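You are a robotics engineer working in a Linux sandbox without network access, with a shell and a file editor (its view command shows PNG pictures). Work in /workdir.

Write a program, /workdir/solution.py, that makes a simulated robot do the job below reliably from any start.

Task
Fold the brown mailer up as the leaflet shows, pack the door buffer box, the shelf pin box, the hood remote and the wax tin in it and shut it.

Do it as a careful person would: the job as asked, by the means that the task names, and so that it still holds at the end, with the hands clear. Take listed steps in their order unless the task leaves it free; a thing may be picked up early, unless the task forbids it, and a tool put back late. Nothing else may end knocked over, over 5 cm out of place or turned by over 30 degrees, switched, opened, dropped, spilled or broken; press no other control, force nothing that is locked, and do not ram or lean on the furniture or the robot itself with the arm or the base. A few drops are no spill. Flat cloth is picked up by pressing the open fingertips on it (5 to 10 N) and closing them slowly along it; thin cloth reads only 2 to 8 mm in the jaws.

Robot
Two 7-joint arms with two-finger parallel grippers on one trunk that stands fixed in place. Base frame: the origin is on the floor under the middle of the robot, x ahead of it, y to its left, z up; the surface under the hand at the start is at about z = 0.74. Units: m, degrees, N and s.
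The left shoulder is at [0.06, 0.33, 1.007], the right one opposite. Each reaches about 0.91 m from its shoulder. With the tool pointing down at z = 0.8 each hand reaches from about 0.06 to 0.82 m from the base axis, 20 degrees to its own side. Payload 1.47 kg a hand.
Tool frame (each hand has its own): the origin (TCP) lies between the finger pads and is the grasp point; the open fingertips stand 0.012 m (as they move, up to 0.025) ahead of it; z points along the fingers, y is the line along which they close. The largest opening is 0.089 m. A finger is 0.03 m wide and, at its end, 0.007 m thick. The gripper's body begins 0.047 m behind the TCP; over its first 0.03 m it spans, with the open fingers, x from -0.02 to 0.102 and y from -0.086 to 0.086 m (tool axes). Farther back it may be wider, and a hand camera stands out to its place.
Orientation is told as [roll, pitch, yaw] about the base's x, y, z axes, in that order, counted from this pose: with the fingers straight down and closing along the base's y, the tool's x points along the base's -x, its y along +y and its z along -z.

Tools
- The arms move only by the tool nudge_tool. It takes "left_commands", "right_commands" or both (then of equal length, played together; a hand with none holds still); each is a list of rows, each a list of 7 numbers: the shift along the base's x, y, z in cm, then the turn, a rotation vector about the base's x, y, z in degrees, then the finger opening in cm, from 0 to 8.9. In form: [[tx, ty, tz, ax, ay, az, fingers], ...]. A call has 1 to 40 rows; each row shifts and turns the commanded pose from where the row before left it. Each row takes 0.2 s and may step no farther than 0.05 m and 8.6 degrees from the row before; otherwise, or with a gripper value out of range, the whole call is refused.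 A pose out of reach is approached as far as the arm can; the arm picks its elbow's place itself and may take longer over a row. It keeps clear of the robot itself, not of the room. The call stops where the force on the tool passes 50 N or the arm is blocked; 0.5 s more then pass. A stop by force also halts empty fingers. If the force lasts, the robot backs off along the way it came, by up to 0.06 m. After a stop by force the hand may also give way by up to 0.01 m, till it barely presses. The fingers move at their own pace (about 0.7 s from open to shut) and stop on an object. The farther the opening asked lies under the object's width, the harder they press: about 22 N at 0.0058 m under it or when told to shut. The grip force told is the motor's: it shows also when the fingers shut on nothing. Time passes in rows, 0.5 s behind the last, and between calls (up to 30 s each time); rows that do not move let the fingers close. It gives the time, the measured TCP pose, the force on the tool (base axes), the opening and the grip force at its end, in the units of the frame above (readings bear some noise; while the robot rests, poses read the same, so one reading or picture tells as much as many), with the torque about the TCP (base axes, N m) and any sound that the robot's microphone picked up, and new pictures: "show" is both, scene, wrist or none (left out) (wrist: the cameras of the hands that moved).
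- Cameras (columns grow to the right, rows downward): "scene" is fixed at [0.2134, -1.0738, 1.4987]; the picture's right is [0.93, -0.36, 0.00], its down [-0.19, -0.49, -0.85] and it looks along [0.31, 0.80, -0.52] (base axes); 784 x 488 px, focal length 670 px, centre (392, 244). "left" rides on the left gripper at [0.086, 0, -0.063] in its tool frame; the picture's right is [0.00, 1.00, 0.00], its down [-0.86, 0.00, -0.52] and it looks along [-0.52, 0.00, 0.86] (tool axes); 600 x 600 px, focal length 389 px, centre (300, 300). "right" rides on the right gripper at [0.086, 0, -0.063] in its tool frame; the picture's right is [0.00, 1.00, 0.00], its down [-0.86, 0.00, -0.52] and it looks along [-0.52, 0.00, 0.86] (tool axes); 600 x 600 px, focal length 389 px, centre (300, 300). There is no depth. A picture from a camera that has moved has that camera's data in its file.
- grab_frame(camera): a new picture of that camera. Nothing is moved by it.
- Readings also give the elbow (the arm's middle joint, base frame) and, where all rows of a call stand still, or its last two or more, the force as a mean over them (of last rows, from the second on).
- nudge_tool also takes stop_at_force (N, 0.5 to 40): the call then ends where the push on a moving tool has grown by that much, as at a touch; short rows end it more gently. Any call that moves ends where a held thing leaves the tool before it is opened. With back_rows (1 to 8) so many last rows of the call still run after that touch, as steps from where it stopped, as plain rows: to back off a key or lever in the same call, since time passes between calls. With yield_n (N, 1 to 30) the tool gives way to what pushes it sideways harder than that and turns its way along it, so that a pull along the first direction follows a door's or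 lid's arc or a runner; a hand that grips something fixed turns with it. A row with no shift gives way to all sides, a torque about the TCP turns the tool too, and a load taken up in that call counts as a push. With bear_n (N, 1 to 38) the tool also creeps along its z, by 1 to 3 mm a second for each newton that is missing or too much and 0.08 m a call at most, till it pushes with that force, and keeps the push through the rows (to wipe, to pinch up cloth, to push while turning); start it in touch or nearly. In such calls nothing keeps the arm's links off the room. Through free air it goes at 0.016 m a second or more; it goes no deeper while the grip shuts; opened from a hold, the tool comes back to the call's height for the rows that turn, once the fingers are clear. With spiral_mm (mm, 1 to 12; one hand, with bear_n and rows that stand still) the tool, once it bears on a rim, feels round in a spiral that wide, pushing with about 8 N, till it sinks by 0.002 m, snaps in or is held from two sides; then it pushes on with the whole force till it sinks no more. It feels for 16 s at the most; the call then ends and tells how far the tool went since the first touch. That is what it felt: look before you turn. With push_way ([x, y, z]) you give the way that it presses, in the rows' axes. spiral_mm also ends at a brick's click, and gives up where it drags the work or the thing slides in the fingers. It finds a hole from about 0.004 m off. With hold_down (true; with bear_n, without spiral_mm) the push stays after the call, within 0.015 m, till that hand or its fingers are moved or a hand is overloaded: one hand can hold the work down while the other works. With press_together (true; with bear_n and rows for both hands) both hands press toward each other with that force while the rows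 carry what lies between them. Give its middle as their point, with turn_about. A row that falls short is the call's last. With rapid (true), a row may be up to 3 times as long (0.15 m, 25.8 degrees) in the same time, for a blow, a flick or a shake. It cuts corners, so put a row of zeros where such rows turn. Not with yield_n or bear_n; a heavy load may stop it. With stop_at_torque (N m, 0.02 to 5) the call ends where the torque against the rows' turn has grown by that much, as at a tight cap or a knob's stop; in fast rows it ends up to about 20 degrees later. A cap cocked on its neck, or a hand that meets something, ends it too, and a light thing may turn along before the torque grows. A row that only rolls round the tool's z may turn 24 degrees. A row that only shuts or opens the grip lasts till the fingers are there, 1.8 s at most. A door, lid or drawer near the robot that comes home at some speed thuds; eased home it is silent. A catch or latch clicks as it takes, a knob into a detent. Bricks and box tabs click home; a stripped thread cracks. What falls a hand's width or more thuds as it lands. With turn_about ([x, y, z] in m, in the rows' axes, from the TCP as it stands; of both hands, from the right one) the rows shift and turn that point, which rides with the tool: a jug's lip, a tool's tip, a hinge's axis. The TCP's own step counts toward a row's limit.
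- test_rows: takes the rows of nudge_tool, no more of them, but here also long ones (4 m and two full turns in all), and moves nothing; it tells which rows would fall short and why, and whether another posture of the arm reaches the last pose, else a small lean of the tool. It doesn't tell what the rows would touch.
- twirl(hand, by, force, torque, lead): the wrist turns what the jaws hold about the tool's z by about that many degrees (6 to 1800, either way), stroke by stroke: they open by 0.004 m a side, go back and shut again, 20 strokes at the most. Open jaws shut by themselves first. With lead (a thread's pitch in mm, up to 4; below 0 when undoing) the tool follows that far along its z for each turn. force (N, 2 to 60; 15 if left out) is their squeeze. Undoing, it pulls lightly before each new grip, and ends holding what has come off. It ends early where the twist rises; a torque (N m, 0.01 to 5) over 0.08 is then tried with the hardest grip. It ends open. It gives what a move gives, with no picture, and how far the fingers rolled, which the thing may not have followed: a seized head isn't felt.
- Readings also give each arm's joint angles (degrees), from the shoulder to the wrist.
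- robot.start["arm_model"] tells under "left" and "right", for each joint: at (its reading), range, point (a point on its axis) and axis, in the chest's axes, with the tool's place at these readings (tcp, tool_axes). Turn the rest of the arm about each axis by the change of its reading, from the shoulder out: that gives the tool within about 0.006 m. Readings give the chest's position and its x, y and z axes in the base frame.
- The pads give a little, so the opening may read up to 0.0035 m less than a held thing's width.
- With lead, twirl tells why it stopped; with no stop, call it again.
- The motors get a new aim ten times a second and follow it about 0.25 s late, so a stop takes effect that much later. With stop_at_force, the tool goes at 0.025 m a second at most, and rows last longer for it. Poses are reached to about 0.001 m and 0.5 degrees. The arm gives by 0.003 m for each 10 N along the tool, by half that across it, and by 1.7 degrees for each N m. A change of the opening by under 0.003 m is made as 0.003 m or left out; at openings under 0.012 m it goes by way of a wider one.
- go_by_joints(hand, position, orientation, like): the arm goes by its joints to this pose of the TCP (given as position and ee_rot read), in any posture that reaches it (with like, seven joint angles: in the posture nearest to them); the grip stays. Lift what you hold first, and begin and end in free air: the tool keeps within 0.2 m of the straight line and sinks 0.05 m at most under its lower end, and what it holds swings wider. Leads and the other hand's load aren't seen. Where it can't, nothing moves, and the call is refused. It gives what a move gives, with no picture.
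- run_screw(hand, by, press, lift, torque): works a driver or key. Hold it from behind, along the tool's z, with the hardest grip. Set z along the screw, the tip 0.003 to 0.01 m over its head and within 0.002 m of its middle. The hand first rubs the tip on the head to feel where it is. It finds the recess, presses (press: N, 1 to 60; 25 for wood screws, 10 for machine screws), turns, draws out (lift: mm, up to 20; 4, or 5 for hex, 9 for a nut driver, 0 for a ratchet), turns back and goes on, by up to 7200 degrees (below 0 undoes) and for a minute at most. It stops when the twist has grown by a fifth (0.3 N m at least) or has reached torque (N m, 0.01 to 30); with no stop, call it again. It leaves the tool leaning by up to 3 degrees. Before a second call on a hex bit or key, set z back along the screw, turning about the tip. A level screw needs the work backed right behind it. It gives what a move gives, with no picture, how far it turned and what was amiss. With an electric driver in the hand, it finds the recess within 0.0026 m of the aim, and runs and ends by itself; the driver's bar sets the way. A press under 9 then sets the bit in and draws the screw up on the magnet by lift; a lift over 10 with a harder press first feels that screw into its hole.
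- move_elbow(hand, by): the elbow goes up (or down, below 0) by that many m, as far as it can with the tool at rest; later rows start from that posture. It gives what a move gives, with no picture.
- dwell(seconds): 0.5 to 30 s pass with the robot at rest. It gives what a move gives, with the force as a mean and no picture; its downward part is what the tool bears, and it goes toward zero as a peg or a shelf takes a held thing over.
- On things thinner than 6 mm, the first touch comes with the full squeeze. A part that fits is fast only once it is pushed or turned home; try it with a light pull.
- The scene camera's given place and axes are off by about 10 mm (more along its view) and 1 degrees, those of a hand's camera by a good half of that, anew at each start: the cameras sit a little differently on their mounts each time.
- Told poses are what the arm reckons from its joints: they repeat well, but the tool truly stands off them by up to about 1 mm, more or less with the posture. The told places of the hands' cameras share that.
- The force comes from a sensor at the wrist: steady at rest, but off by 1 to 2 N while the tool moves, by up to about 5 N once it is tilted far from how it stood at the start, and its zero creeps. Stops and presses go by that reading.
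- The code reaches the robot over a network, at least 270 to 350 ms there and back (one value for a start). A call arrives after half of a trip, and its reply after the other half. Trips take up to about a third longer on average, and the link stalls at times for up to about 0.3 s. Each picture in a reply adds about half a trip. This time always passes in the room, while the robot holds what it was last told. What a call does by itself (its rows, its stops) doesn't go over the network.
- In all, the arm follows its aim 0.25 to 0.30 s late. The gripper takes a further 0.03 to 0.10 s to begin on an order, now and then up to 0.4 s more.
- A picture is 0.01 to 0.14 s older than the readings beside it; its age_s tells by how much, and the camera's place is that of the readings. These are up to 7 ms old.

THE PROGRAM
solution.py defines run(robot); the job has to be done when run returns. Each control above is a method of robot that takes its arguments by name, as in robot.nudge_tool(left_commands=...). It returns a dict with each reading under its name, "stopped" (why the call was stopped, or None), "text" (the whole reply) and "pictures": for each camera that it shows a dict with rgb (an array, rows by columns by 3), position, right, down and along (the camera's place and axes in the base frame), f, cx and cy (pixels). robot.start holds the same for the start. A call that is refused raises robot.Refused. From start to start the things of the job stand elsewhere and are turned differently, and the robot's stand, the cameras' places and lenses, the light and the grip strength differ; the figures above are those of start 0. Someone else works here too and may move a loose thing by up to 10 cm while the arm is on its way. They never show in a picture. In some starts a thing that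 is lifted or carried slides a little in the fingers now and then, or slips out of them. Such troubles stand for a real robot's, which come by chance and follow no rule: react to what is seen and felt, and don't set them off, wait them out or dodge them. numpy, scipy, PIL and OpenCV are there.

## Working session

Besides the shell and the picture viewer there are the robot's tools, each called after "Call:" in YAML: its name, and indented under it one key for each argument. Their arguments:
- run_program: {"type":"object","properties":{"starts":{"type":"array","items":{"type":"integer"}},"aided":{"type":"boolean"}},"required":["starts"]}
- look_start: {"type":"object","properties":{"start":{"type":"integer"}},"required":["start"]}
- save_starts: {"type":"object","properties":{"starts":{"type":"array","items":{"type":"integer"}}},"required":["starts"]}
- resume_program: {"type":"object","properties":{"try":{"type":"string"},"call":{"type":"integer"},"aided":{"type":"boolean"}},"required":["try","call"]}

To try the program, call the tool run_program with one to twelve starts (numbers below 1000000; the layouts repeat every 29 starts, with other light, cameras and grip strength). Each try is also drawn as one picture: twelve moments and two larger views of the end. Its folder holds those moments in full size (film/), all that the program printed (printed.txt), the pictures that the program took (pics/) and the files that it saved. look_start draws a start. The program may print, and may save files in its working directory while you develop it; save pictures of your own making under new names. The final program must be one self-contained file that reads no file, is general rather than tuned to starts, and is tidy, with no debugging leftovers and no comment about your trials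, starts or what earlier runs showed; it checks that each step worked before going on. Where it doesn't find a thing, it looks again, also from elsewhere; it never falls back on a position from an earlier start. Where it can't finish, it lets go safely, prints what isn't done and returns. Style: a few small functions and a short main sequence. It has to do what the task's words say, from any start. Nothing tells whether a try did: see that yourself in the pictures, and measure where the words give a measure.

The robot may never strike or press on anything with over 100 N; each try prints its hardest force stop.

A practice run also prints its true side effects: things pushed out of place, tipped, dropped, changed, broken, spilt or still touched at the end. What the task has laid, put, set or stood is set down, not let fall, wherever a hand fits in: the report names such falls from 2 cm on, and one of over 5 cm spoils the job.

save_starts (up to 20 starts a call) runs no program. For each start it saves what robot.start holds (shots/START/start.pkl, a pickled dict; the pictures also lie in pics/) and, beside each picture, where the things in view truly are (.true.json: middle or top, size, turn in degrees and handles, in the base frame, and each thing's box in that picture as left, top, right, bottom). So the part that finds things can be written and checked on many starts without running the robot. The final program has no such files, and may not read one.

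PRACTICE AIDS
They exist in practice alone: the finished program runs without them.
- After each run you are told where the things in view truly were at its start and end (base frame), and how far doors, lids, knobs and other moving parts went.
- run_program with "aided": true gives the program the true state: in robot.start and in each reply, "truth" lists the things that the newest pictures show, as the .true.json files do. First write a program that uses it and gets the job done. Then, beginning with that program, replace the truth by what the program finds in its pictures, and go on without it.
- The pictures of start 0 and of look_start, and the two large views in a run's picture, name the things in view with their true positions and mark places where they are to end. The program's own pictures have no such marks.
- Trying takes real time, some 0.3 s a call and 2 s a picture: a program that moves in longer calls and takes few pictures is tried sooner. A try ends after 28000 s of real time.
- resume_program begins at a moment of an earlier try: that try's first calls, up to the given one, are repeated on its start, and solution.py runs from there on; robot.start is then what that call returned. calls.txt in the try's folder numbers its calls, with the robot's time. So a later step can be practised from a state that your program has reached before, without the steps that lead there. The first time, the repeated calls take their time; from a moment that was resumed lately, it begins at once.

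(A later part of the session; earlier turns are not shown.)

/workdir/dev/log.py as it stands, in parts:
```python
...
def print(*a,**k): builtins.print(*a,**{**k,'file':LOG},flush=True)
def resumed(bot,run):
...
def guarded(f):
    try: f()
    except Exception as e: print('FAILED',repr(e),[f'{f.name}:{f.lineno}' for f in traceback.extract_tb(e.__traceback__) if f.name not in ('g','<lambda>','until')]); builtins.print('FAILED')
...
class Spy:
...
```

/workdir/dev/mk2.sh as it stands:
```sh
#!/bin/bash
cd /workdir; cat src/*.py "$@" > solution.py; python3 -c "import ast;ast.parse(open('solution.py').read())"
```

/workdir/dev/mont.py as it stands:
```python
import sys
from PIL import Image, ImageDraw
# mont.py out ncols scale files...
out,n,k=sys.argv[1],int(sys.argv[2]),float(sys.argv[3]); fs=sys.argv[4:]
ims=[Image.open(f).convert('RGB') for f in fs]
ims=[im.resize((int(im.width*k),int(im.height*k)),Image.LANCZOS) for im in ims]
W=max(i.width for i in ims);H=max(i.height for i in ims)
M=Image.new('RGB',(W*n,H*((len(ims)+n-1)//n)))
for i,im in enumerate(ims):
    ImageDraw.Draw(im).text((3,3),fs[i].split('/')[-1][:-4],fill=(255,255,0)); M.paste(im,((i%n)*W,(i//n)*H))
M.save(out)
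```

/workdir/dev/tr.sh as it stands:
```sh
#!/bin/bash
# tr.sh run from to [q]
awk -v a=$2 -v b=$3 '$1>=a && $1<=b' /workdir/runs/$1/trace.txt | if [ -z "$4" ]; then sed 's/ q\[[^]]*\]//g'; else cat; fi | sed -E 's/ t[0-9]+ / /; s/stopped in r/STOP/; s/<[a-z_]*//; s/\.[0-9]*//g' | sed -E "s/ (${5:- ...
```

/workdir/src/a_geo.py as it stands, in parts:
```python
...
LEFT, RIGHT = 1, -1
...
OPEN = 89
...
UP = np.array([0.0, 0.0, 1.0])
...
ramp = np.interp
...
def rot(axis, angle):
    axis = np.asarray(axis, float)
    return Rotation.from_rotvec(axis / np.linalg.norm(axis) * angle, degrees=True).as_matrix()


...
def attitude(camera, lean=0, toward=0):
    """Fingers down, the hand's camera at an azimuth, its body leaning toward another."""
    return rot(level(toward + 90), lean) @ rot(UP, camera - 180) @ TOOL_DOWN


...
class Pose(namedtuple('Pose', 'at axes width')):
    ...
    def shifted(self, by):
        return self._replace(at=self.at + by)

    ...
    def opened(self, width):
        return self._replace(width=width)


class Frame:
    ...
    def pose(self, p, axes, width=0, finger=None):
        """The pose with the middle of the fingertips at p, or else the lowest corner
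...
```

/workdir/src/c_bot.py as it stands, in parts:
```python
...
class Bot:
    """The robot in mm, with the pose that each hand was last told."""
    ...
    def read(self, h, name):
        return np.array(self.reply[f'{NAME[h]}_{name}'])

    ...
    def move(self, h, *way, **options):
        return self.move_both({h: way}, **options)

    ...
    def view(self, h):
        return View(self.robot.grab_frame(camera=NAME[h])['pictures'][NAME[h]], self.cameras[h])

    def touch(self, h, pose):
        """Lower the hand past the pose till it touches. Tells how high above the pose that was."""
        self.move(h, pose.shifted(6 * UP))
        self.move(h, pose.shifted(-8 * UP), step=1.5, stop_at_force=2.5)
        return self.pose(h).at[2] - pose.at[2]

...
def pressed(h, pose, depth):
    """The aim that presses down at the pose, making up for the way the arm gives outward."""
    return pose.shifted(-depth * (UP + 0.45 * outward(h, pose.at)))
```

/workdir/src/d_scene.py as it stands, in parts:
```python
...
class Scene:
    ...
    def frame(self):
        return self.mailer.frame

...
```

```bash
cd /workdir; cat > dev/x.py <<'E'
def dpose(frame,h,off,depth,wall,press):
    u, z, _ = rot(UP, wall) @ (73.9 - 0.53 * depth, depth, 0)
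    return pressed(h,frame.pose((off, h * ramp(wall, [60, 90], [100, 97]), z+1.5), attitude(h * 90), min(104 + 2 * u, OPEN)),press)
def lead(bot,frame,h,*st):
    P=[dpose(frame,h,*st[0])]
    for a,b in zip(st,st[1:]):
        n=max(2,int(abs(b[1]-a[1])/2+abs(b[2]-a[2])/2)); P+=[dpose(frame,h,*(np.array(a)+(np.array(b)-a)*k)) for k in np.linspace(0,1,n+1)[1:]]
    bot.move(h,*[q.opened(p.width) for p,q in zip(P,P[1:])],P[-1])
def start(bot,frame,h,a):
    p=dpose(frame,h,*a[:3],0); bot.move(h, bot.aim[h].shifted(25 * UP), p.shifted(20 * UP)); bot.touch(h,p); bot.move(h,dpose(frame,h,*a))
def run(robot):
    bot=Bot(Spy(robot))
    def f():
        scene=resumed(bot,'073_start588'); frame=scene.frame; h=LEFT
        start(bot,frame,h,(0,44,54,2)); lead(bot,frame,h,(0,44,54,2),(0,44,84,3))
        for press in (4.5,7):
          for off in (0,-2,2,-3.5,3.5):
            start(bot,frame,h,(off,33,66,press-1.5)); lead(bot,frame,h,(off,33,66,press-1.5),(off,38,88,press),(off,43,92,press)); print(press,off,bot.read(h,'wrist_torque')*100); bot.view(h)
    guarded(f)
E
dev/mk2.sh dev/log.py dev/x.py
```

```text
(no output)
```

Call:
resume_program:
  try: "073_start588"
  call: 236
  aided: true

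```text
start 588: the program ran to its end; ended at 730 s after 68 calls; force stops 0; side effects: wb box left back ear is still touched; wb box left dust is still touched; picture: runs/075_start588/film.png
truly, at the start (base frame, m): brown mailer middle [0.51, 0.035, 0.741], turned -99.0 degrees; door buffer box middle [0.775, -0.165, 0.748], turned 95.0 degrees; brown mailer inside top [0.514, 0.034, 0.743], turned -99.0 degrees; shelf pin box middle [0.487, 0.358, 0.749], turned -75.0 degrees; hood remote middle [0.636, -0.237, 0.748], turned 44.0 degrees; wax tin middle [0.701, 0.195, 0.749], turned -161.0 degrees; brown mailer right inner wall middle [0.479, -0.162, 0.741], turned to 0.0 degrees (shut 90.0, open 0.0); brown mailer right wall top middle [0.485, -0.128, 0.741], turned to 0.0 degrees (shut 90.0, open 0.0); brown mailer right outer wall middle [0.49, -0.093, 0.741], turned to -0.0 degrees (shut 90.0, open 0.0); brown mailer right front ear middle [0.403, -0.071, 0.741], turned to -0.0 degrees (shut 90.0, open 0.0); brown mailer left front ear middle [0.441, 0.169, 0.741], turned to -0.0 degrees (shut 90.0, open 0.0); brown mailer right back ear middle [0.58, -0.098, 0.741], turned to 0.0 degrees (shut 90.0, open 0.0); brown mailer left wall top middle [0.536, 0.198, 0.741], turned to 0.0 degrees (shut 90.0, open 0.0); brown mailer left outer wall middle [0.53, 0.163, 0.741], turned to -0.0 degrees (shut 90.0, open 0.0); brown mailer left inner wall middle [0.541, 0.232, 0.741], turned to 0.0 degrees (shut 90.0, open 0.0); brown mailer front wall middle [0.421, 0.049, 0.741], turned to 0.0 degrees (shut 90.0, open 0.0)
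truly, at the end (base frame, m): brown mailer middle [0.527, 0.026, 0.741], turned -101.0 degrees; door buffer box middle [0.576, -0.306, 0.748], turned 94.0 degrees; shelf pin box middle [0.486, 0.418, 0.749], turned -76.0 degrees; hood remote middle [0.636, -0.237, 0.748], turned 44.0 degrees; wax tin middle [0.705, 0.27, 0.749], turned -164.0 degrees; brown mailer right inner wall middle [0.494, -0.14, 0.811], turned to 21.1 degrees (shut 90.0, open 0.0); brown mailer left back ear middle [0.577, 0.116, 0.771], turned to 85.0 degrees (shut 90.0, open 0.0); brown mailer left lid wing middle [0.619, 0.121, 0.861], turned to -1.4 degrees (shut 90.0, open 0.0); brown mailer left front ear middle [0.502, 0.132, 0.779], turned to 81.1 degrees (shut 90.0, open 0.0); brown mailer right wall top middle [0.498, -0.122, 0.782], turned to 1.2 degrees (shut 90.0, open 0.0); brown mailer left outer wall middle [0.552, 0.154, 0.742], turned to 0.2 degrees (shut 90.0, open 0.0); brown mailer left wall top middle [0.559, 0.188, 0.742], turned to -0.1 degrees (shut 90.0, open 0.0); brown mailer right outer wall middle [0.503, -0.095, 0.761], turned to 37.4 degrees (shut 90.0, open 0.0); brown mailer back wall middle [0.584, 0.015, 0.773], turned to 92.3 degrees (shut 90.0, open 0.0); brown mailer right lid wing middle [0.575, -0.096, 0.861], turned to 1.2 degrees (shut 90.0, open 0.0); brown mailer lid middle [0.597, 0.013, 0.86], turned to -16.9 degrees (shut 90.0, open 0.0)
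truly, parts that move: brown mailer right inner wall turns from 90 (shut) to 0 (open) degrees: 0 at the start, 0 to 21.1 on the way, 21.1 at the end; brown mailer right wall top turns from 90 (shut) to 0 (open) degrees: 0 at the start, 0 to 1.2 on the way, 1.2 at the end; brown mailer right outer wall turns from 90 (shut) to 0 (open) degrees: -0 at the start, -0 to 42 on the way, 37.4 at the end; brown mailer right front ear turns from 90 (shut) to 0 (open) degrees: -0 at the start, -0 to 79.5 on the way, 79.5 at the end; brown mailer left front ear turns from 90 (shut) to 0 (open) degrees: -0 at the start, -0 to 84.5 on the way, 81.1 at the end; brown mailer right back ear turns from 90 (shut) to 0 (open) degrees: 0 at the start, 0 to 77.8 on the way, 77.8 at the end; brown mailer left wall top turns from 90 (shut) to 0 (open) degrees: 0 at the start, -0.1 to 0 on the way, -0.1 at the end; brown mailer left outer wall turns from 90 (shut) to 0 (open) degrees: -0 at the start, -0 to 0.3 on the way, 0.2 at the end
```

```bash
cd /workdir; R=$(ls runs | tail -1); echo $R; cat runs/$R/log.txt; dev/tr.sh $R 0 100 "" 'oL|toL|iL|iR' | grep lead; ls runs/$R/pics | head -30
```

```text
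075_start588
#3 F(532.0,25.0,-12.0) 0.00 err[0. 0. 0.] f=59/59 b=57/57 l=2/2 feL=81/81 beL=82/82 feR=79/79 beR=78/78 oR=42/42 iR=21/21
4.5 0 [-4.  3. -1.]
4.5 -2 [-6.  7. -1.]
4.5 2 [-10.  -6.   1.]
4.5 -3.5 [-2.  6. -1.]
4.5 3.5 [-15. -22.   1.]
7 0 [-13. -11.   0.]
7 -2 [-14.  -4.   0.]
7 2 [-18. -23.  -1.]
7 -3.5 [-11.  -6.   0.]
7 3.5 [-23. -48.   1.]
8 lead |L [-1 97 55] F[-0 0 4] w26 T[0 0] -0 feL=84 beL=84 oR=39 f=87 b=82
13 lead |L [-1 97 49] F[0 0 5] w14 T[0 0] -0 feL=82 beL=83 oR=38 f=91 b=88
19 lead |L [-2 98 50] F[0 0 5] w13 T[0 0] -0 feL=83 beL=83 oR=38 f=92 b=86
25 lead |L [1 98 51] F[0 0 6] w13 T[-1 -0] -0 beL=85 feL=82 oR=38 b=90 f=84
31 lead |L [-4 97 49] F[0 0 5] w11 T[-1 -0] 0 feL=84 beL=83 oR=38 f=92 b=87
37 lead |L [1 97 51] F[-1 1 8] w14 T[-2 0] 0 beL=87 feL=81 oR=38 b=91 f=69
43 lead |L [-0 97 51] F[-1 1 9] w15 T[-2 0] 0 beL=86 feL=83 oR=38 b=91 f=86
49 lead |L [-3 97 50] F[-0 0 8] w12 T[-3 0] 0 beL=85 feL=83 oR=37 b=91 f=88
55 lead |L [0 97 50] F[-2 1 9] w14 T[-4 0] 0 beL=84 feL=81 oR=38 b=92 f=69
61 lead |L [-5 98 49] F[0 0 8] w12 T[-4 0] 0 beL=85 feL=84 oR=37 b=92 f=92
67 lead |L [7 97 57] F[2 1 15] w16 T[-5 -0] 0 beL=85 feL=81 oR=37 b=92 f=69
281_scene.json
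281_scene.png
282_left.json
282_left.png
283_right.json
283_right.png
295_left.json
295_left.png
301_left.json
301_left.png
308_left.json
308_left.png
315_left.json
315_left.png
321_left.json
321_left.png
327_left.json
327_left.png
334_left.json
334_left.png
340_left.json
340_left.png
347_left.json
347_left.png
353_left.json
353_left.png
```

```bash
cd /workdir; H='feR|beR|oL|toL|iL|feL|beL'; for p in "589 201 208" "592 191 200" "591 213 221"; do set -- $p; echo == $1; dev/tr.sh 073_start$1 $2 $3 "" $H | sed -E 's/ \|l \[[^]]*\] F\[[^]]*\] w[0-9]+//'; done; grep -h click runs/073*/log.txt | head -30
```

```text
== 589
201 roll_in |R [-10 -83 14] F[-0 1 1] w34 T[0 2] 0 iR=74 oR=89 toR=83 f=85 b=83
202 roll_in |R [-10 -95 13] F[0 2 1] w9 T[1 -0] 0 iR=110 oR=90 toR=70 f=85 b=83
203 grip |R [-10 -95 13] F[0 2 1] w9 T[1 -0] 0 iR=110 oR=90 toR=70 f=85 b=83
204 grip |R [-10 -96 13] F[-0 0 0] w44 T[1 -0] 0 oR=90 iR=109 toR=70 f=85 b=83
205 roll_in |R [-10 -95 83] F[0 0 0] w44 T[1 -0] 0 toR=70 iR=109 oR=90 f=85 b=83
206 roll_in |R [-10 -95 80] F[-0 0 0] w0 T[1 -0] 0 toR=70 iR=109 oR=90 f=85 b=83
207 roll_in |R [-10 -95 67] F[-2 -1 4] w0 T[1 -0] 0 toR=72 iR=107 oR=90 f=85 b=83
208 roll_in |R [-10 -94 66] F[0 0 39] w0 T[1 -0] 0 toR=85 iR=95 oR=90 f=87 b=84
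== 592
191 roll_in |R [-8 -95 13] F[-0 2 2] w9 T[1 0] 0 iR=110 oR=90 toR=70 f=90 b=83
192 grip |R [-8 -95 13] F[-0 2 2] w9 T[1 0] 0 iR=110 oR=90 toR=70 f=90 b=83
193 grip |R [-8 -96 14] F[0 0 0] w44 T[1 0] 0 oR=89 iR=98 toR=64 f=90 b=83
194 roll_in |R [-8 -95 84] F[0 0 0] w44 T[1 -6] 0 iR=61 toR=40 oR=51 f=88 b=83
195 roll_in |R [-8 -97 81] F[-0 -3 3] w12 T[1 -6] 0 iR=59 toR=42 oR=48 f=88 b=83
196 roll_in |R [-7 -98 67] F[0 -3 3] w11 T[2 -3] 0 iR=62 toR=57 oR=37 f=87 b=83
197 roll_in |R [-7 -97 65] F[2 -5 45] w10 T[2 -3] 0 iR=68 toR=53 oR=38 f=87 b=84
198 roll_in |R [-8 -96 108] F[1 -1 0] w5 T[1 -2] 0 iR=39 toR=30 oR=58 f=86 b=84
199 let_up |L [0 97 56] F[-0 -0 1] w33 T[1 -1] 0 iR=39 toR=30 oR=58 b=83 f=83
200 let_up |L [0 96 105] F[0 0 -0] w33 T[-0 26] 1 iR=39 toR=28 oR=45 f=69 b=66
== 591
213 roll_in |R [-7 -95 13] F[0 1 0] w9 T[-0 -1] -0 iR=114 oR=90 toR=66 f=81 b=85
214 grip |R [-7 -95 13] F[1 2 1] w9 T[-0 -1] -0 iR=115 oR=90 toR=65 f=82 b=85
215 grip |R [-7 -96 15] F[0 0 0] w44 T[-0 -1] -0 oR=89 iR=101 toR=61 f=82 b=85
216 roll_in |R [-7 -96 85] F[0 -0 0] w44 T[1 -6] 1 iR=62 toR=38 oR=50 b=85 f=83
217 roll_in |R [-7 -96 81] F[0 0 0] w0 T[1 -6] 1 iR=70 toR=41 oR=40 b=85 f=83
218 roll_in |R [-6 -95 70] F[0 0 8] w0 T[1 -6] 1 iR=78 toR=44 oR=36 b=85 f=83
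219 roll_in STOP |R [-11 -96 60] F[-1 -0 3] w0 T[1 -6] 1 iR=82 oR=29 toR=42 f=83 b=85
220 roll_in |R [-7 -95 108] F[0 -0 0] w0 T[1 -6] 0 iR=62 toR=38 b=84 f=80
221 let_up |L [1 97 58] F[0 -0 0] w33 T[1 -6] 0 iR=62 toR=38 b=83 f=77
  >207 heard: click, click
  >249 heard: click, click
  >208 heard: click, click
  >191 heard: click, click
  >235 heard: click, click
  >222 heard: click, click
  >266 heard: click, click
  >197 heard: click, click
  >241 heard: click, click
  >208 heard: click, click
  >250 heard: click, click
  >219 heard: click, click
  >262 heard: click, click
```

```bash
cd /workdir; ls runs/073_start580/pics | grep png | tr '\n' ' ' | cut -c1-900; echo; cat src/a_geo.py
```

```text
000_left.png 000_right.png 000_scene.png 007_left.png 008_right.png 012_left.png 013_right.png 015_left.png 016_right.png 020_left.png 022_left.png 034_left.png 036_left.png 050_left.png 052_right.png 071_left.png 072_right.png 108_left.png 109_right.png 124_left.png 125_right.png 146_left.png 147_right.png 167_left.png 168_right.png 184_left.png 185_right.png 235_left.png 236_right.png 266_left.png 267_right.png 298_left.png 299_right.png 329_left.png 330_right.png 

"""Fold the roll-end mailer, pack the four things in it and shut it.

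Lengths are in mm and angles in degrees. A hand or a side is +1 (left) or -1 (right).
The mailer's own axes are u (toward the lid), v (to its left) and z (up from the table),
with the origin under the middle of its floor.
"""
from collections import namedtuple
from functools import partial
from itertools import permutations

import cv2
import numpy as np
from scipy.spatial.transform import Rotation

LEFT, RIGHT = 1, -1
BOTH = (LEFT, RIGHT)
NAME = {LEFT: 'left', RIGHT: 'right'}
TABLE = 740.0
OPEN = 89
FAR = 680  # from a shoulder; beyond it an upright hand is at the end of its reach
UP = np.array([0.0, 0.0, 1.0])
TOOL_DOWN = np.diag([-1.0, 1.0, -1.0])
ramp = np.interp


class Failed(Exception):
    """A step did not work and cannot be made good."""


# ---------------------------------------------------------------- geometry

def sin(a):
    return np.sin(np.radians(a))


def cos(a):
    return np.cos(np.radians(a))


def wrap(a, low=-180):
    return (a - low) % 360 + low


def vec(*parts):
    return np.array(parts, float)


def level(azimuth):
    return vec(cos(azimuth), sin(azimuth), 0)


def azimuth_of(d):
    return np.degrees(np.arctan2(d[1], d[0]))


def rot(axis, angle):
    axis = np.asarray(axis, float)
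    return Rotation.from_rotvec(axis / np.linalg.norm(axis) * angle, degrees=True).as_matrix()


def turn_of(matrix):
    return Rotation.from_matrix(matrix).as_rotvec(degrees=True)


def span(a, b, step):
    return np.linspace(a, b, int(abs(b - a) / step) + 2)


def attitude(camera, lean=0, toward=0):
    """Fingers down, the hand's camera at an azimuth, its body leaning toward another."""
    return rot(level(toward + 90), lean) @ rot(UP, camera - 180) @ TOOL_DOWN


def leaning(camera, lean):
    """The same with the lean as a level vector."""
    return attitude(camera, np.linalg.norm(lean), azimuth_of(lean))


def lean_of(axes):
    """The lean of an attitude as a level vector."""
    return level(azimuth_of(-axes[:, 2])) * np.degrees(np.arccos(min(-axes[2, 2], 1)))


def roll_of(h, axes):
    """The camera's azimuth, mirrored for the left hand, in the range that the wrist can pass through."""
    upright = leaning(180, lean_of(axes)).T @ axes
    return wrap(-h * (180 - azimuth_of(upright[:, 0])), -145)


def tip_length(width):
    """How far the fingertips stand ahead of the TCP at this opening."""
    return np.sqrt(55 ** 2 - (width / 2 - 9) ** 2) - 29.9


class Pose(namedtuple('Pose', 'at axes width')):
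    """A hand's TCP and axes in the base frame, and its opening."""

    def shifted(self, by):
        return self._replace(at=self.at + by)

    def at_height(self, z):
        return self._replace(at=vec(*self.at[:2], TABLE + z))

    def opened(self, width):
        return self._replace(width=width)


class Frame:
    """A place and turn on the table."""

    def __init__(self, x, y, yaw):
        self.x, self.y, self.yaw = x, y, yaw
        self.origin, self.axes = vec(x, y, TABLE), rot(UP, yaw)

    def world(self, p):
        return self.origin + np.asarray(p, float) @ self.axes.T

    def local(self, p):
        return (p - self.origin) @ self.axes

    def pose(self, p, axes, width=0, finger=None):
        """The pose with the middle of the fingertips at p, or else the lowest corner
        of the pad that lies in the direction `finger`."""
        tip = vec(0, 0, tip_length(width))
        if finger is not None:
            tip[0] = -15 * np.clip(axes[2, 0] / 0.15, -1, 1)
            tip[1] = width / 2 * np.sign(axes[:, 1] @ finger)
        return Pose(self.world(p - axes @ tip), self.axes @ axes, width)


BASE = Frame(0, 0, 0)


# ---------------------------------------------------------------- the things

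def mailer_panels():
    """name: (parent, point on its crease, direction away from the crease, outline when flat)"""
    def both_sides(half):
        return half + [(u, -v) for u, v in half[::-1]]

    panels = {
        'floor': (None, (59, 0), (-1, 0), both_sides([(-59, 98.3), (59, 98.3)])),
        'front': ('floor', (-59, 0), (-1, 0),
                  both_sides([(-110, 2), (-113, 8), (-121, 11), (-121, 95), (-59, 95)])),
        'back': ('floor', (59, 0), (1, 0), both_sides([(59, 95), (122, 95)])),
        'lid': ('back', (122, 0), (1, 0), both_sides([(122, 87), (237, 87)])),
        'tuck': ('lid', (237, 0), (1, 0), both_sides([(237, 82.5), (275, 82.5), (288.5, 76.5), (294.3, 62)])),
    }
    ear = [(61, 95), (119.5, 95), (117.5, 125), (104.5, 149.5), (61, 149.5)]
    wing = [(125, 86.5), (132, 104), (144, 120), (159, 133), (178, 141), (212, 141), (230, 86.5)]
    for s in BOTH:
        for name, parent, outline in (
                ('front ear', 'front', [(-u, v) for u, v in ear]), ('back ear', 'back', ear),
                ('wing', 'lid', wing),
                ('outer', 'floor', [(-60, 98.3), (60, 98.3), (60, 161.4), (-60, 161.4)]),
                ('top', ('outer', s), [(-57, 161.4), (57, 161.4), (57, 168.1), (-57, 168.1)]),
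                ('inner', ('top', s), [(-56.5, 168.1), (56.5, 168.1), (53.5, 230), (-53.5, 230)])):
            panels[name, s] = (parent, (0, s * outline[0][1]), (0, s), [(u, s * v) for u, v in outline])
    return panels


PANELS = mailer_panels()
MIDDLE = vec(55, 0, 0)  # of the flat blank


class Slab:
    """An upright prism, with points along the rims of its two faces."""

    def __init__(self, outline, height):
        outline = np.array(outline, float)
        if cv2.contourArea(outline.astype('f4'), oriented=True) < 0:
            outline = outline[::-1]
        self.corners = np.array([[[*p, z] for p in outline] for z in (0, height)])
        points, outward = [], []
        for a, b in zip(outline, np.roll(outline, -1, 0)):
            count = max(int(np.linalg.norm(b - a) / 4), 1)
            for k in (np.arange(count) + 0.5) / count:
                points += [[*(a + (b - a) * k), z] for z in (0, height)]
                outward += 2 * [vec(b[1] - a[1], a[0] - b[0], 0) / np.linalg.norm(b - a)]
        self.points, self.outward = np.array(points), np.array(outward)
        self.faces = np.outer(np.sign(self.points[:, 2] - height / 2), UP)


class Mailer:
    """The mailer's place and the angles of its creases."""
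    slabs = {name: Slab(panel[3], 3) for name, panel in PANELS.items()}

    def __init__(self, frame, folds=()):
        self.frame, self.folds = frame, {**dict.fromkeys(PANELS, 0.0), **dict(folds)}

    def parts(self):
        """(slab, axes, origin) of each panel in the base frame."""
        placed = {None: (self.frame.axes, self.frame.origin)}
        for name, (parent, crease, away, _) in PANELS.items():
            axes, origin = placed[parent]
            crease, fold = vec(*crease, 1.5), rot((away[1], -away[0], 0), self.folds[name])
            placed[name] = axes @ fold, origin + axes @ (crease - fold @ crease)
        return [(self.slabs[name], *placed[name]) for name in PANELS]


# A thing's top is painted in patches: (x, y, length, width, corner radius, log of its colour over the table's).
Kind = namedtuple('Kind', 'height patches')
KINDS = {
    'door buffer box': Kind(17, [(0, 0, 66, 44, 0, (0.54, 0.5, 0.45)), (0, -5, 66, 2, 0, (-0.2, 0, -0.1)),
                                 (16.5, -14, 21, 9, 0, (0, 0, 0)), (-1, 8, 54, 5, 0, (0.3, 0.33, 0.28))]),
    'hood remote': Kind(16, [(0, 0, 78, 36, 4, (-0.7, -0.7, -0.7)), (-27, 0, 6, 20, 0, (-0.1, -0.1, -0.1)),
                             *[(x, 0, 10.5, 10.5, 5.2, (0.2, 0.2, 0.2)) for x in (-15, -1.3, 12.5)],
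                             (26.5, 0, 10.5, 10.5, 5.2, (-0.5, 0, -0.5))]),
    'shelf pin box': Kind(18, [(0, 0, 40, 62, 0, (-0.5, -0.2, 0.17)), (-5, 0, 2, 62, 0, (0.3, 0.3, 0.35)),
                               (-13, -16, 11, 22, 0, (0.25, 0.22, 0.22)), (7.5, 0, 6, 50, 0, (0.1, 0.15, 0.3))]),
    'wax tin': Kind(18, [(0, 0, 48, 48, 24, (0.2, -0.46, -0.6))]),
}


class Thing:
    """One of the things to pack. Its length lies along the frame's first axis; it is taken across its width."""

    def __init__(self, name, frame, floor=0):
        self.name, self.frame, self.floor = name, frame, floor
        self.length, self.width = KINDS[name].patches[0][2:4]
        self.round = self.length == self.width

    def parts(self):
        corners = [(1, 1), (-1, 1), (-1, -1), (1, -1)] * vec(self.length, self.width) / 2
        return [(Slab(corners, KINDS[self.name].height), self.frame.axes, self.frame.origin)]
```

```bash
cd /workdir; cat src/b_see.py; cat dev/off.py
```

```text
# ---------------------------------------------------------------- seeing

FINGERS_IN_VIEW = np.array([[(0, 430), (90, 372), (165, 372), (165, 475), (95, 600), (0, 600)],
                            [(600, 430), (510, 372), (435, 372), (435, 475), (505, 600), (600, 600)]])
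BODY_IN_VIEW = 552  # from this row on


class Camera:
    """What has been learnt about a hand camera: the error of its told mounting and its colour cast."""

    def __init__(self):
        self.error = np.zeros(7)
        self.gain = None


class View:
    """A hand camera's picture, taken with open fingers."""

    def __init__(self, picture, camera):
        self.camera = camera
        self.place = np.array(picture['position']) * 1000
        self.axes = np.array([picture['right'], picture['down'], picture['along']], float)
        self.focal, self.centre = picture['f'], vec(picture['cx'], picture['cy']) - 0.5
        self.clear = np.ones(picture['rgb'].shape[:2], np.uint8)
        cv2.fillPoly(self.clear, FINGERS_IN_VIEW, 0)
        self.clear[BODY_IN_VIEW:] = 0
        rgb = cv2.GaussianBlur(picture['rgb'].astype('f4'), (0, 0), 0.8)
        if camera.gain is None:
            camera.gain = self.grey_balance(rgb)
        rgb = rgb * camera.gain + 13
        r, g, b = np.moveaxis(rgb / rgb.sum(2, keepdims=True), 2, 0)
        self.brown = r - b
        self.card = np.float32(self.clear * np.where(self.brown > CARD_TINT, 1, -1))
        self.colours = np.log(rgb / np.median(rgb[self.clear > 0]))
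        self.trust = np.minimum(cv2.distanceTransform(np.pad(self.clear, 1), cv2.DIST_L2, 3)[1:-1, 1:-1], 30) ** 2

    def grey_balance(self, rgb):
        """Channel gains that make the table grey."""
        grid = np.mgrid[480:800:8, -450:450:8].reshape(2, -1).T
        at = self.project(BASE.world(np.c_[grid, 0 * grid[:, 0]]))
        colours = sample(rgb, at[sample(self.clear, at) > 0]) + 1
        colours = colours[colours.sum(1) > 0.5 * np.median(colours.sum(1))]
        warmth = (colours[:, 0] - colours[:, 2]) / colours.sum(1)
        grey = np.median(colours[warmth < np.percentile(warmth, 10) + 0.06], 0)
        return (grey.mean() / grey).astype('f4')

    def project(self, points, error=None):
        error = self.camera.error if error is None else error
        p = (points - self.place) @ self.axes.T - error[:3]
        p = p @ Rotation.from_rotvec(error[3:6], degrees=True).as_matrix()
        return self.centre + self.focal * (1 + error[6] / 100) * p[..., :2] / np.maximum(p[..., 2:], 10)

    def shape_of(self, thing):
        """The mask of the thing as it would look from here."""
        mask = np.zeros_like(self.clear)
        for slab, axes, origin in thing.parts():
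            faces = np.rint(self.project(slab.corners @ axes.T + origin) * 16).astype('i4')
            sides = np.stack([faces[0], faces[1], np.roll(faces[1], 1, 0), np.roll(faces[0], 1, 0)], 1)
            for polygon in (*faces, *sides):
                cv2.fillPoly(mask, [polygon], 1, shift=4)
        return mask

    def from_above(self, image, chart, z):
        """The image redrawn on the chart, for what lies at this height."""
        return sample(image, self.project(chart.points + UP * z))

    def weight(self, chart, z):
        """How well each cell of the chart is seen."""
        return self.from_above(self.trust, chart, z) * (300 / np.linalg.norm(chart.points - self.place, axis=2)) ** 4


def sample(image, at):
    """The image's values at these (column, row) places; 0 outside of it."""
    shape = at.shape[:-1]
    grid = at.reshape(-1, shape[-1] if len(shape) > 1 else 1, 2).astype('f4')
    return cv2.remap(image, grid, None, cv2.INTER_LINEAR).reshape(shape + image.shape[2:])


class Chart:
    """A raster on the table with x along its columns and y along its rows."""

    def __init__(self, low, high, step):
        self.low, self.step = vec(*low), step
        y, x = np.mgrid[low[1]:high[1]:step, low[0]:high[0]:step]
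        self.points = BASE.world(np.dstack([x, y, 0 * x]))

    def cells(self, points):
        return (np.asarray(points)[..., :2] - self.low) / self.step

    def footprint(self, thing):
        mask = np.zeros(self.points.shape[:2], np.uint8)
        for slab, axes, origin in thing.parts():
            cv2.fillPoly(mask, [np.rint(self.cells(slab.corners[0] @ axes.T + origin)).astype('i4')], 1)
        return mask


def around(frame, radius, step):
    return Chart((frame.x - radius, frame.y - radius), (frame.x + radius + 1, frame.y + radius + 1), step)


DESK = Chart((200, -760), (1040, 760), 3)
CARD_TINT = 0.115
SHADED_TABLE = vec(-0.2, -0.2, -0.2)
SHADED_CARD = vec(-0.4, -0.65, -0.95)
HUES = np.float32([(0.3, 0.3, 0.3), (1, 0, -1), (-0.7, 1.4, -0.7)]).T


def rim_points(thing):
    """The points on the thing's rims, and the normals of the two surfaces that meet at each."""
    return [np.vstack(each) for each in zip(*[
        (slab.points @ axes.T + origin, slab.outward @ axes.T, slab.faces @ axes.T)
        for slab, axes, origin in thing.parts()])]


def find_rim(view, thing, reach):
    """Where the picture shows the thing's outline, within `reach` pixels of where it is expected:
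    the rim points' numbers, their normals, the places found along those, and the share found."""
    points, outward, faces = rim_points(thing)
    at, sight = view.project(points), view.place - points
    along = view.project(points + np.cross(faces, outward)) - at
    normal = along[:, ::-1] * (1, -1) / (np.linalg.norm(along, axis=1)[:, None] + 1e-9)
    mask = view.shape_of(thing)
    covered = lambda d: sample(mask, at + d * normal) > 0
    normal[covered(2.5)] *= -1
    keep = np.sum(outward * sight, 1) * np.sum(faces * sight, 1) < 0
    keep &= ~covered(2) & ~covered(4) & ~covered(0.6 * reach) & covered(-3)
    for d in (-reach - 3, 0, reach + 3):
        keep &= sample(view.clear, at + d * normal) > 0
    index = np.flatnonzero(keep)
    if not len(index):
        return index, normal[index], np.zeros(0), 0
    offsets = np.arange(-reach - 2.5, reach + 2.6, 0.5)
    line = sample(view.brown, at[index, None] + offsets[:, None] * normal[index, None])
    step = (line[:, :-10] + line[:, 2:-8] + line[:, 4:-6] - line[:, 6:-4] - line[:, 8:-2] - line[:, 10:]) / 3
    a, b, c = step[:, :-2], step[:, 1:-1], step[:, 2:]
    peaks = b * (b >= a) * (b >= c) * (b > 0.045) * np.exp(-0.5 * (offsets[6:-6] / reach) ** 2)
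    places = offsets[6:-6] + 0.25 * (a - c) / np.minimum(a - 2 * b + c, -1e-9)
    found, good = places[np.arange(len(index)), peaks.argmax(1)], peaks.max(1) > 0
    index = index[good]
    return index, normal[index], np.sum(at[index] * normal[index], 1) + found[good], len(good)


def fit(views, make, start, spread, reaches=(20, 12, 7, 4, 3), calibrate=False):
    """Adjust the numbers from which `make` builds a thing till its outline matches the pictures,
    and with `calibrate` the cameras' errors too. Gives the numbers and the share of the outline seen."""
    cameras = list(dict.fromkeys(view.camera for view in views)) if calibrate else []
    count = len(start)
    x = np.concatenate([start] + [camera.error for camera in cameras])
    prior = np.concatenate([start] + [np.zeros(7)] * len(cameras))
    spread = np.concatenate([spread] + [(5, 5, 5, 0.6, 0.6, 0.6, 1)] * len(cameras))

    def misses(x, rims):
        errors = {camera: x[count + 7 * i:][:7] for i, camera in enumerate(cameras)}
        points = rim_points(make(x[:count]))[0]
        return np.concatenate([np.sum(view.project(points[index], errors.get(view.camera)) * normal, 1) - found
                               for view, (index, normal, found, _) in zip(views, rims)])

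    for reach in reaches:
        rims = [find_rim(view, make(x[:count]), reach) for view in views]
        miss = misses(x, rims)
        slope = np.array([(misses(x + 0.01 * d, rims) - miss) / 0.01 for d in np.eye(len(x))]).T
        change = np.zeros(len(x))
        for scale in (reach / 2, reach / 3, reach / 4, reach / 4):
            weighted = slope.T / (1 + ((miss + slope @ change) / scale) ** 2) ** 2 / 9
            change = -np.linalg.solve(weighted @ slope + np.diag(spread ** -2.0),
                                      weighted @ miss + (x - prior) / spread ** 2)
        x = x + change
        for i, camera in enumerate(cameras):
            camera.error = x[count + 7 * i:][:7]
    return x[:count], np.sum(abs(misses(x, rims)) < 2) / max(sum(rim[3] for rim in rims), 1)


def search_mailer(views, folds):
    """The mailer's rough place anywhere on the table, from the card that lies flat."""
    votes = sum(view.from_above(view.card, DESK, 3) for view in views).clip(-1, 1)
    stamp = around(BASE, 321, DESK.step)
    votes = np.pad(votes, len(stamp.points) // 2)
    best = -np.inf, None
    for yaw in range(-180, 180, 4):
        inside = stamp.footprint(Mailer(Frame(0, 0, yaw), folds)).astype('f4')
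        score = cv2.matchTemplate(votes, 2 * inside - cv2.dilate(inside, np.ones((15, 15))), cv2.TM_CCORR)
        if score.max() > best[0]:
            best = score.max(), Frame(*DESK.points[np.unravel_index(score.argmax(), score.shape)][:2], yaw)
    return Mailer(best[1], folds)


def overlap(views, mailer):
    """How many more of the pixels that the mailer would cover are card than are not."""
    return sum(np.sum(view.card[view.shape_of(mailer) > 0]) for view in views)


def slide_mailer(views, mailer):
    """The mailer shifted and turned, step by step, for as long as it covers more card."""
    score = overlap(views, mailer)
    for size in (32, 16, 8, 4):
        better = True
        while better:
            better = False
            for x, y, yaw in np.vstack([np.eye(3), -np.eye(3)]) * (size, size, size / 3):
                moved = Mailer(Frame(mailer.frame.x + x, mailer.frame.y + y, mailer.frame.yaw + yaw), mailer.folds)
                if (gained := overlap(views, moved)) > score + 50:
                    mailer, score, better = moved, gained, True
    return mailer


def choose_folds(views, mailer, choices):
    """The mailer with that choice of crease angles which covers most card; in doubt the first."""
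    mailers = [Mailer(mailer.frame, {**mailer.folds, **choice}) for choice in choices]
    scores = [overlap(views, each) + 250 * (each is mailers[0]) for each in mailers]
    return mailers[np.argmax(scores)]


def fit_mailer(views, mailer, loose=(), **options):
    """The mailer moved, and its loose creases turned, to match the pictures; and how well it does."""
    def make(x):
        return Mailer(Frame(*x[:3]), {**mailer.folds, **dict(zip(loose, x[3:]))})

    f = mailer.frame
    x, seen = fit(views, make, [f.x, f.y, f.yaw] + [mailer.folds[name] for name in loose],
                  [30, 30, 10] + [10] * len(loose), **options)
    return make(x), seen


def bare_table(views):
    """The cells of DESK that show the grey table top."""
    votes = 0
    for view in views:
        seen = view.from_above(view.clear, DESK, 0) > 0
        colours = view.from_above(view.colours, DESK, 0)
        grey, light = seen & (np.ptp(colours, axis=2) < 0.15), colours.mean(2)
        votes = votes + 2 * (grey & (light > np.percentile(light[grey], 85) - 0.95)) - 1 * seen
    bare = cv2.morphologyEx(np.uint8(votes > 0), cv2.MORPH_OPEN, np.ones((3, 3)))
    _, labels, sizes, _ = cv2.connectedComponentsWithStats(bare)
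    return (labels > 0) & (sizes[labels, cv2.CC_STAT_AREA] > 1000)


def near_edge(bare):
    """A frame on the table's near edge, straight ahead of the robot and facing inward."""
    rows = np.flatnonzero(bare.any(1))
    x, y = DESK.points[rows, bare[rows].argmax(1), :2].T
    lines = [(x[i] - slope * y[i], slope) for i in range(0, len(x), 4) for slope in np.arange(-0.3, 0.3, 0.005)]
    start, slope = max(lines, key=lambda line: np.sum(abs(x - line[0] - line[1] * y) < 5))
    on = abs(x - start - slope * y) < 7
    slope, start = np.polyfit(y[on], x[on], 1)
    return Frame(start - DESK.step / 2, 0, -azimuth_of((1, slope)))


def mosaic(views, chart, z):
    """The log colours of what lies at this height, mostly from the nearest views."""
    total, weights = 0, 1e-9
    for view in views:
        weight = view.weight(chart, z)[..., None]
        total, weights = total + weight * view.from_above(view.colours, chart, z), weights + weight
    return np.float32(total / weights)


def painted(name, yaw, step, ground, slant):
    """The thing seen from above on a ground of that colour, its sides reaching as far as `slant`;
    and how far each cell lies outside of it."""
    def distance(patch, shift=0):
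        x, y, length, width, radius, _ = patch
        out = abs(Frame(0, 0, yaw).local(points - shift)[..., :2] - (x, y)) - (length / 2, width / 2) + radius
        return np.linalg.norm(np.maximum(out, 0), axis=2) + np.minimum(out.max(2), 0) - radius

    points, patches = around(BASE, 60, step).points, KINDS[name].patches
    outside = np.min([distance(patches[0], k * slant) for k in np.linspace(0, 1, 5)], 0)
    picture = np.zeros(points.shape) + ground
    for cells, colour in [(outside + 0.5, vec(*patches[0][5]) - 0.45)] + [(distance(each), each[5]) for each in patches]:
        picture += np.clip(0.5 - cells / max(step, 2), 0, 1)[..., None] * (colour - picture)
    return np.float32(picture @ HUES), outside


def edges_of(image):
    """The image's gradients, all of much the same strength, so that shadows count for little."""
    slopes = np.dstack(np.gradient(cv2.GaussianBlur(image, (0, 0), 1), axis=(0, 1)))
    return slopes / (np.linalg.norm(slopes, axis=2, keepdims=True) + 0.03)


def correlation(image, picture, mask):
    """For each cell of the image, how well what lies round it correlates with the masked picture."""
    mask = np.float32(mask / mask.sum())
    picture = picture - np.tensordot(mask, picture)
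    shared = sum(cv2.filter2D(image[..., c], -1, mask * picture[..., c]) for c in range(image.shape[2]))
    varied = cv2.filter2D(np.sum(image ** 2, 2), -1, mask) - np.sum(cv2.filter2D(image, -1, mask) ** 2, 2)
    return shared / np.sqrt((abs(varied) + 0.005) * np.tensordot(mask, picture ** 2).sum())


def matches(name, views, chart, yaws, floor, slant=0 * UP):
    """Yield the frames where the painted thing is most like the pictures, and how much."""
    image, scores = mosaic(views, chart, floor + KINDS[name].height) @ HUES, []
    edges = edges_of(image)
    for yaw in yaws:
        picture, outside = painted(name, yaw, chart.step, SHADED_CARD if floor else SHADED_TABLE, slant)
        score = correlation(image, picture, outside < 6)
        if slant.any():
            score = 0.4 * score + 0.6 * correlation(edges, edges_of(picture), outside < 3)
        scores.append(score)
    scores, turns = np.max(scores, 0), np.argmax(scores, 0)
    for _ in range(4):
        cell = np.unravel_index(scores.argmax(), scores.shape)
        yield Frame(*chart.points[cell][:2], yaws[turns[cell]]), scores[cell]
        scores[np.linalg.norm(chart.points - chart.points[cell], axis=2) < 40] = -1


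def search_thing(name, views, chart, floor=0, least=0.55):
    """The thing, searched for coarsely on the chart and then finely, or None if it is not seen."""
    height, no_turn, found = KINDS[name].height, name == 'wax tin', []
    for rough, _ in matches(name, views, chart, [0] if no_turn else np.arange(0, 360, 12), floor):
        yaws = [0] if no_turn else rough.yaw + np.add.outer((0, 180), np.arange(-12, 13, 2)).ravel()
        for view in sorted(views, key=lambda view: -view.weight(around(rough, 36, 12), floor + height).min())[:2]:
            sight = view.place - rough.origin
            found.append(next(matches(name, [view], around(rough, 64, 1), yaws, floor,
                                      sight * (1, 1, 0) * height / sight[2])))
        if max(score for _, score in found) > 0.62:
            break
    frame, score = max(found, key=lambda each: each[1])
    return Thing(name, frame, floor) if score > least else None
import sys,json,pickle,glob
from PIL import Image
exec(''.join(open(f).read() for f in sorted(glob.glob('/workdir/src/*.py'))))
np.set_printoptions(precision=2,suppress=True,linewidth=200)
Frame.__repr__ = lambda s: f'F({s.x:.1f},{s.y:.1f},{s.yaw:.1f})'
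def load(run,n,h,cal=None):
    d=pickle.load(open(f'/workdir/runs/{cal or run}/scene.pkl','rb')); c=Camera(); c.error,c.gain=d['cams'][h]
    p=f'/workdir/runs/{run}/pics/{n:03d}_{NAME[h]}'; j=json.load(open(p+'.json')); j['rgb']=np.array(Image.open(p+'.png').convert('RGB'))
    if 'focal' in j: j['f']=j['focal']
    return View(j,c)
```

```bash
cd /workdir; python3 dev/mont.py /tmp/m.png 3 0.75 runs/073_start580/pics/146_left.png runs/073_start580/pics/167_left.png runs/073_start580/pics/184_left.png runs/073_start580/pics/147_right.png runs/075_start588/pics/295_left.png runs/075_start588/pics/308_left.png
```

```text
(no output)
```

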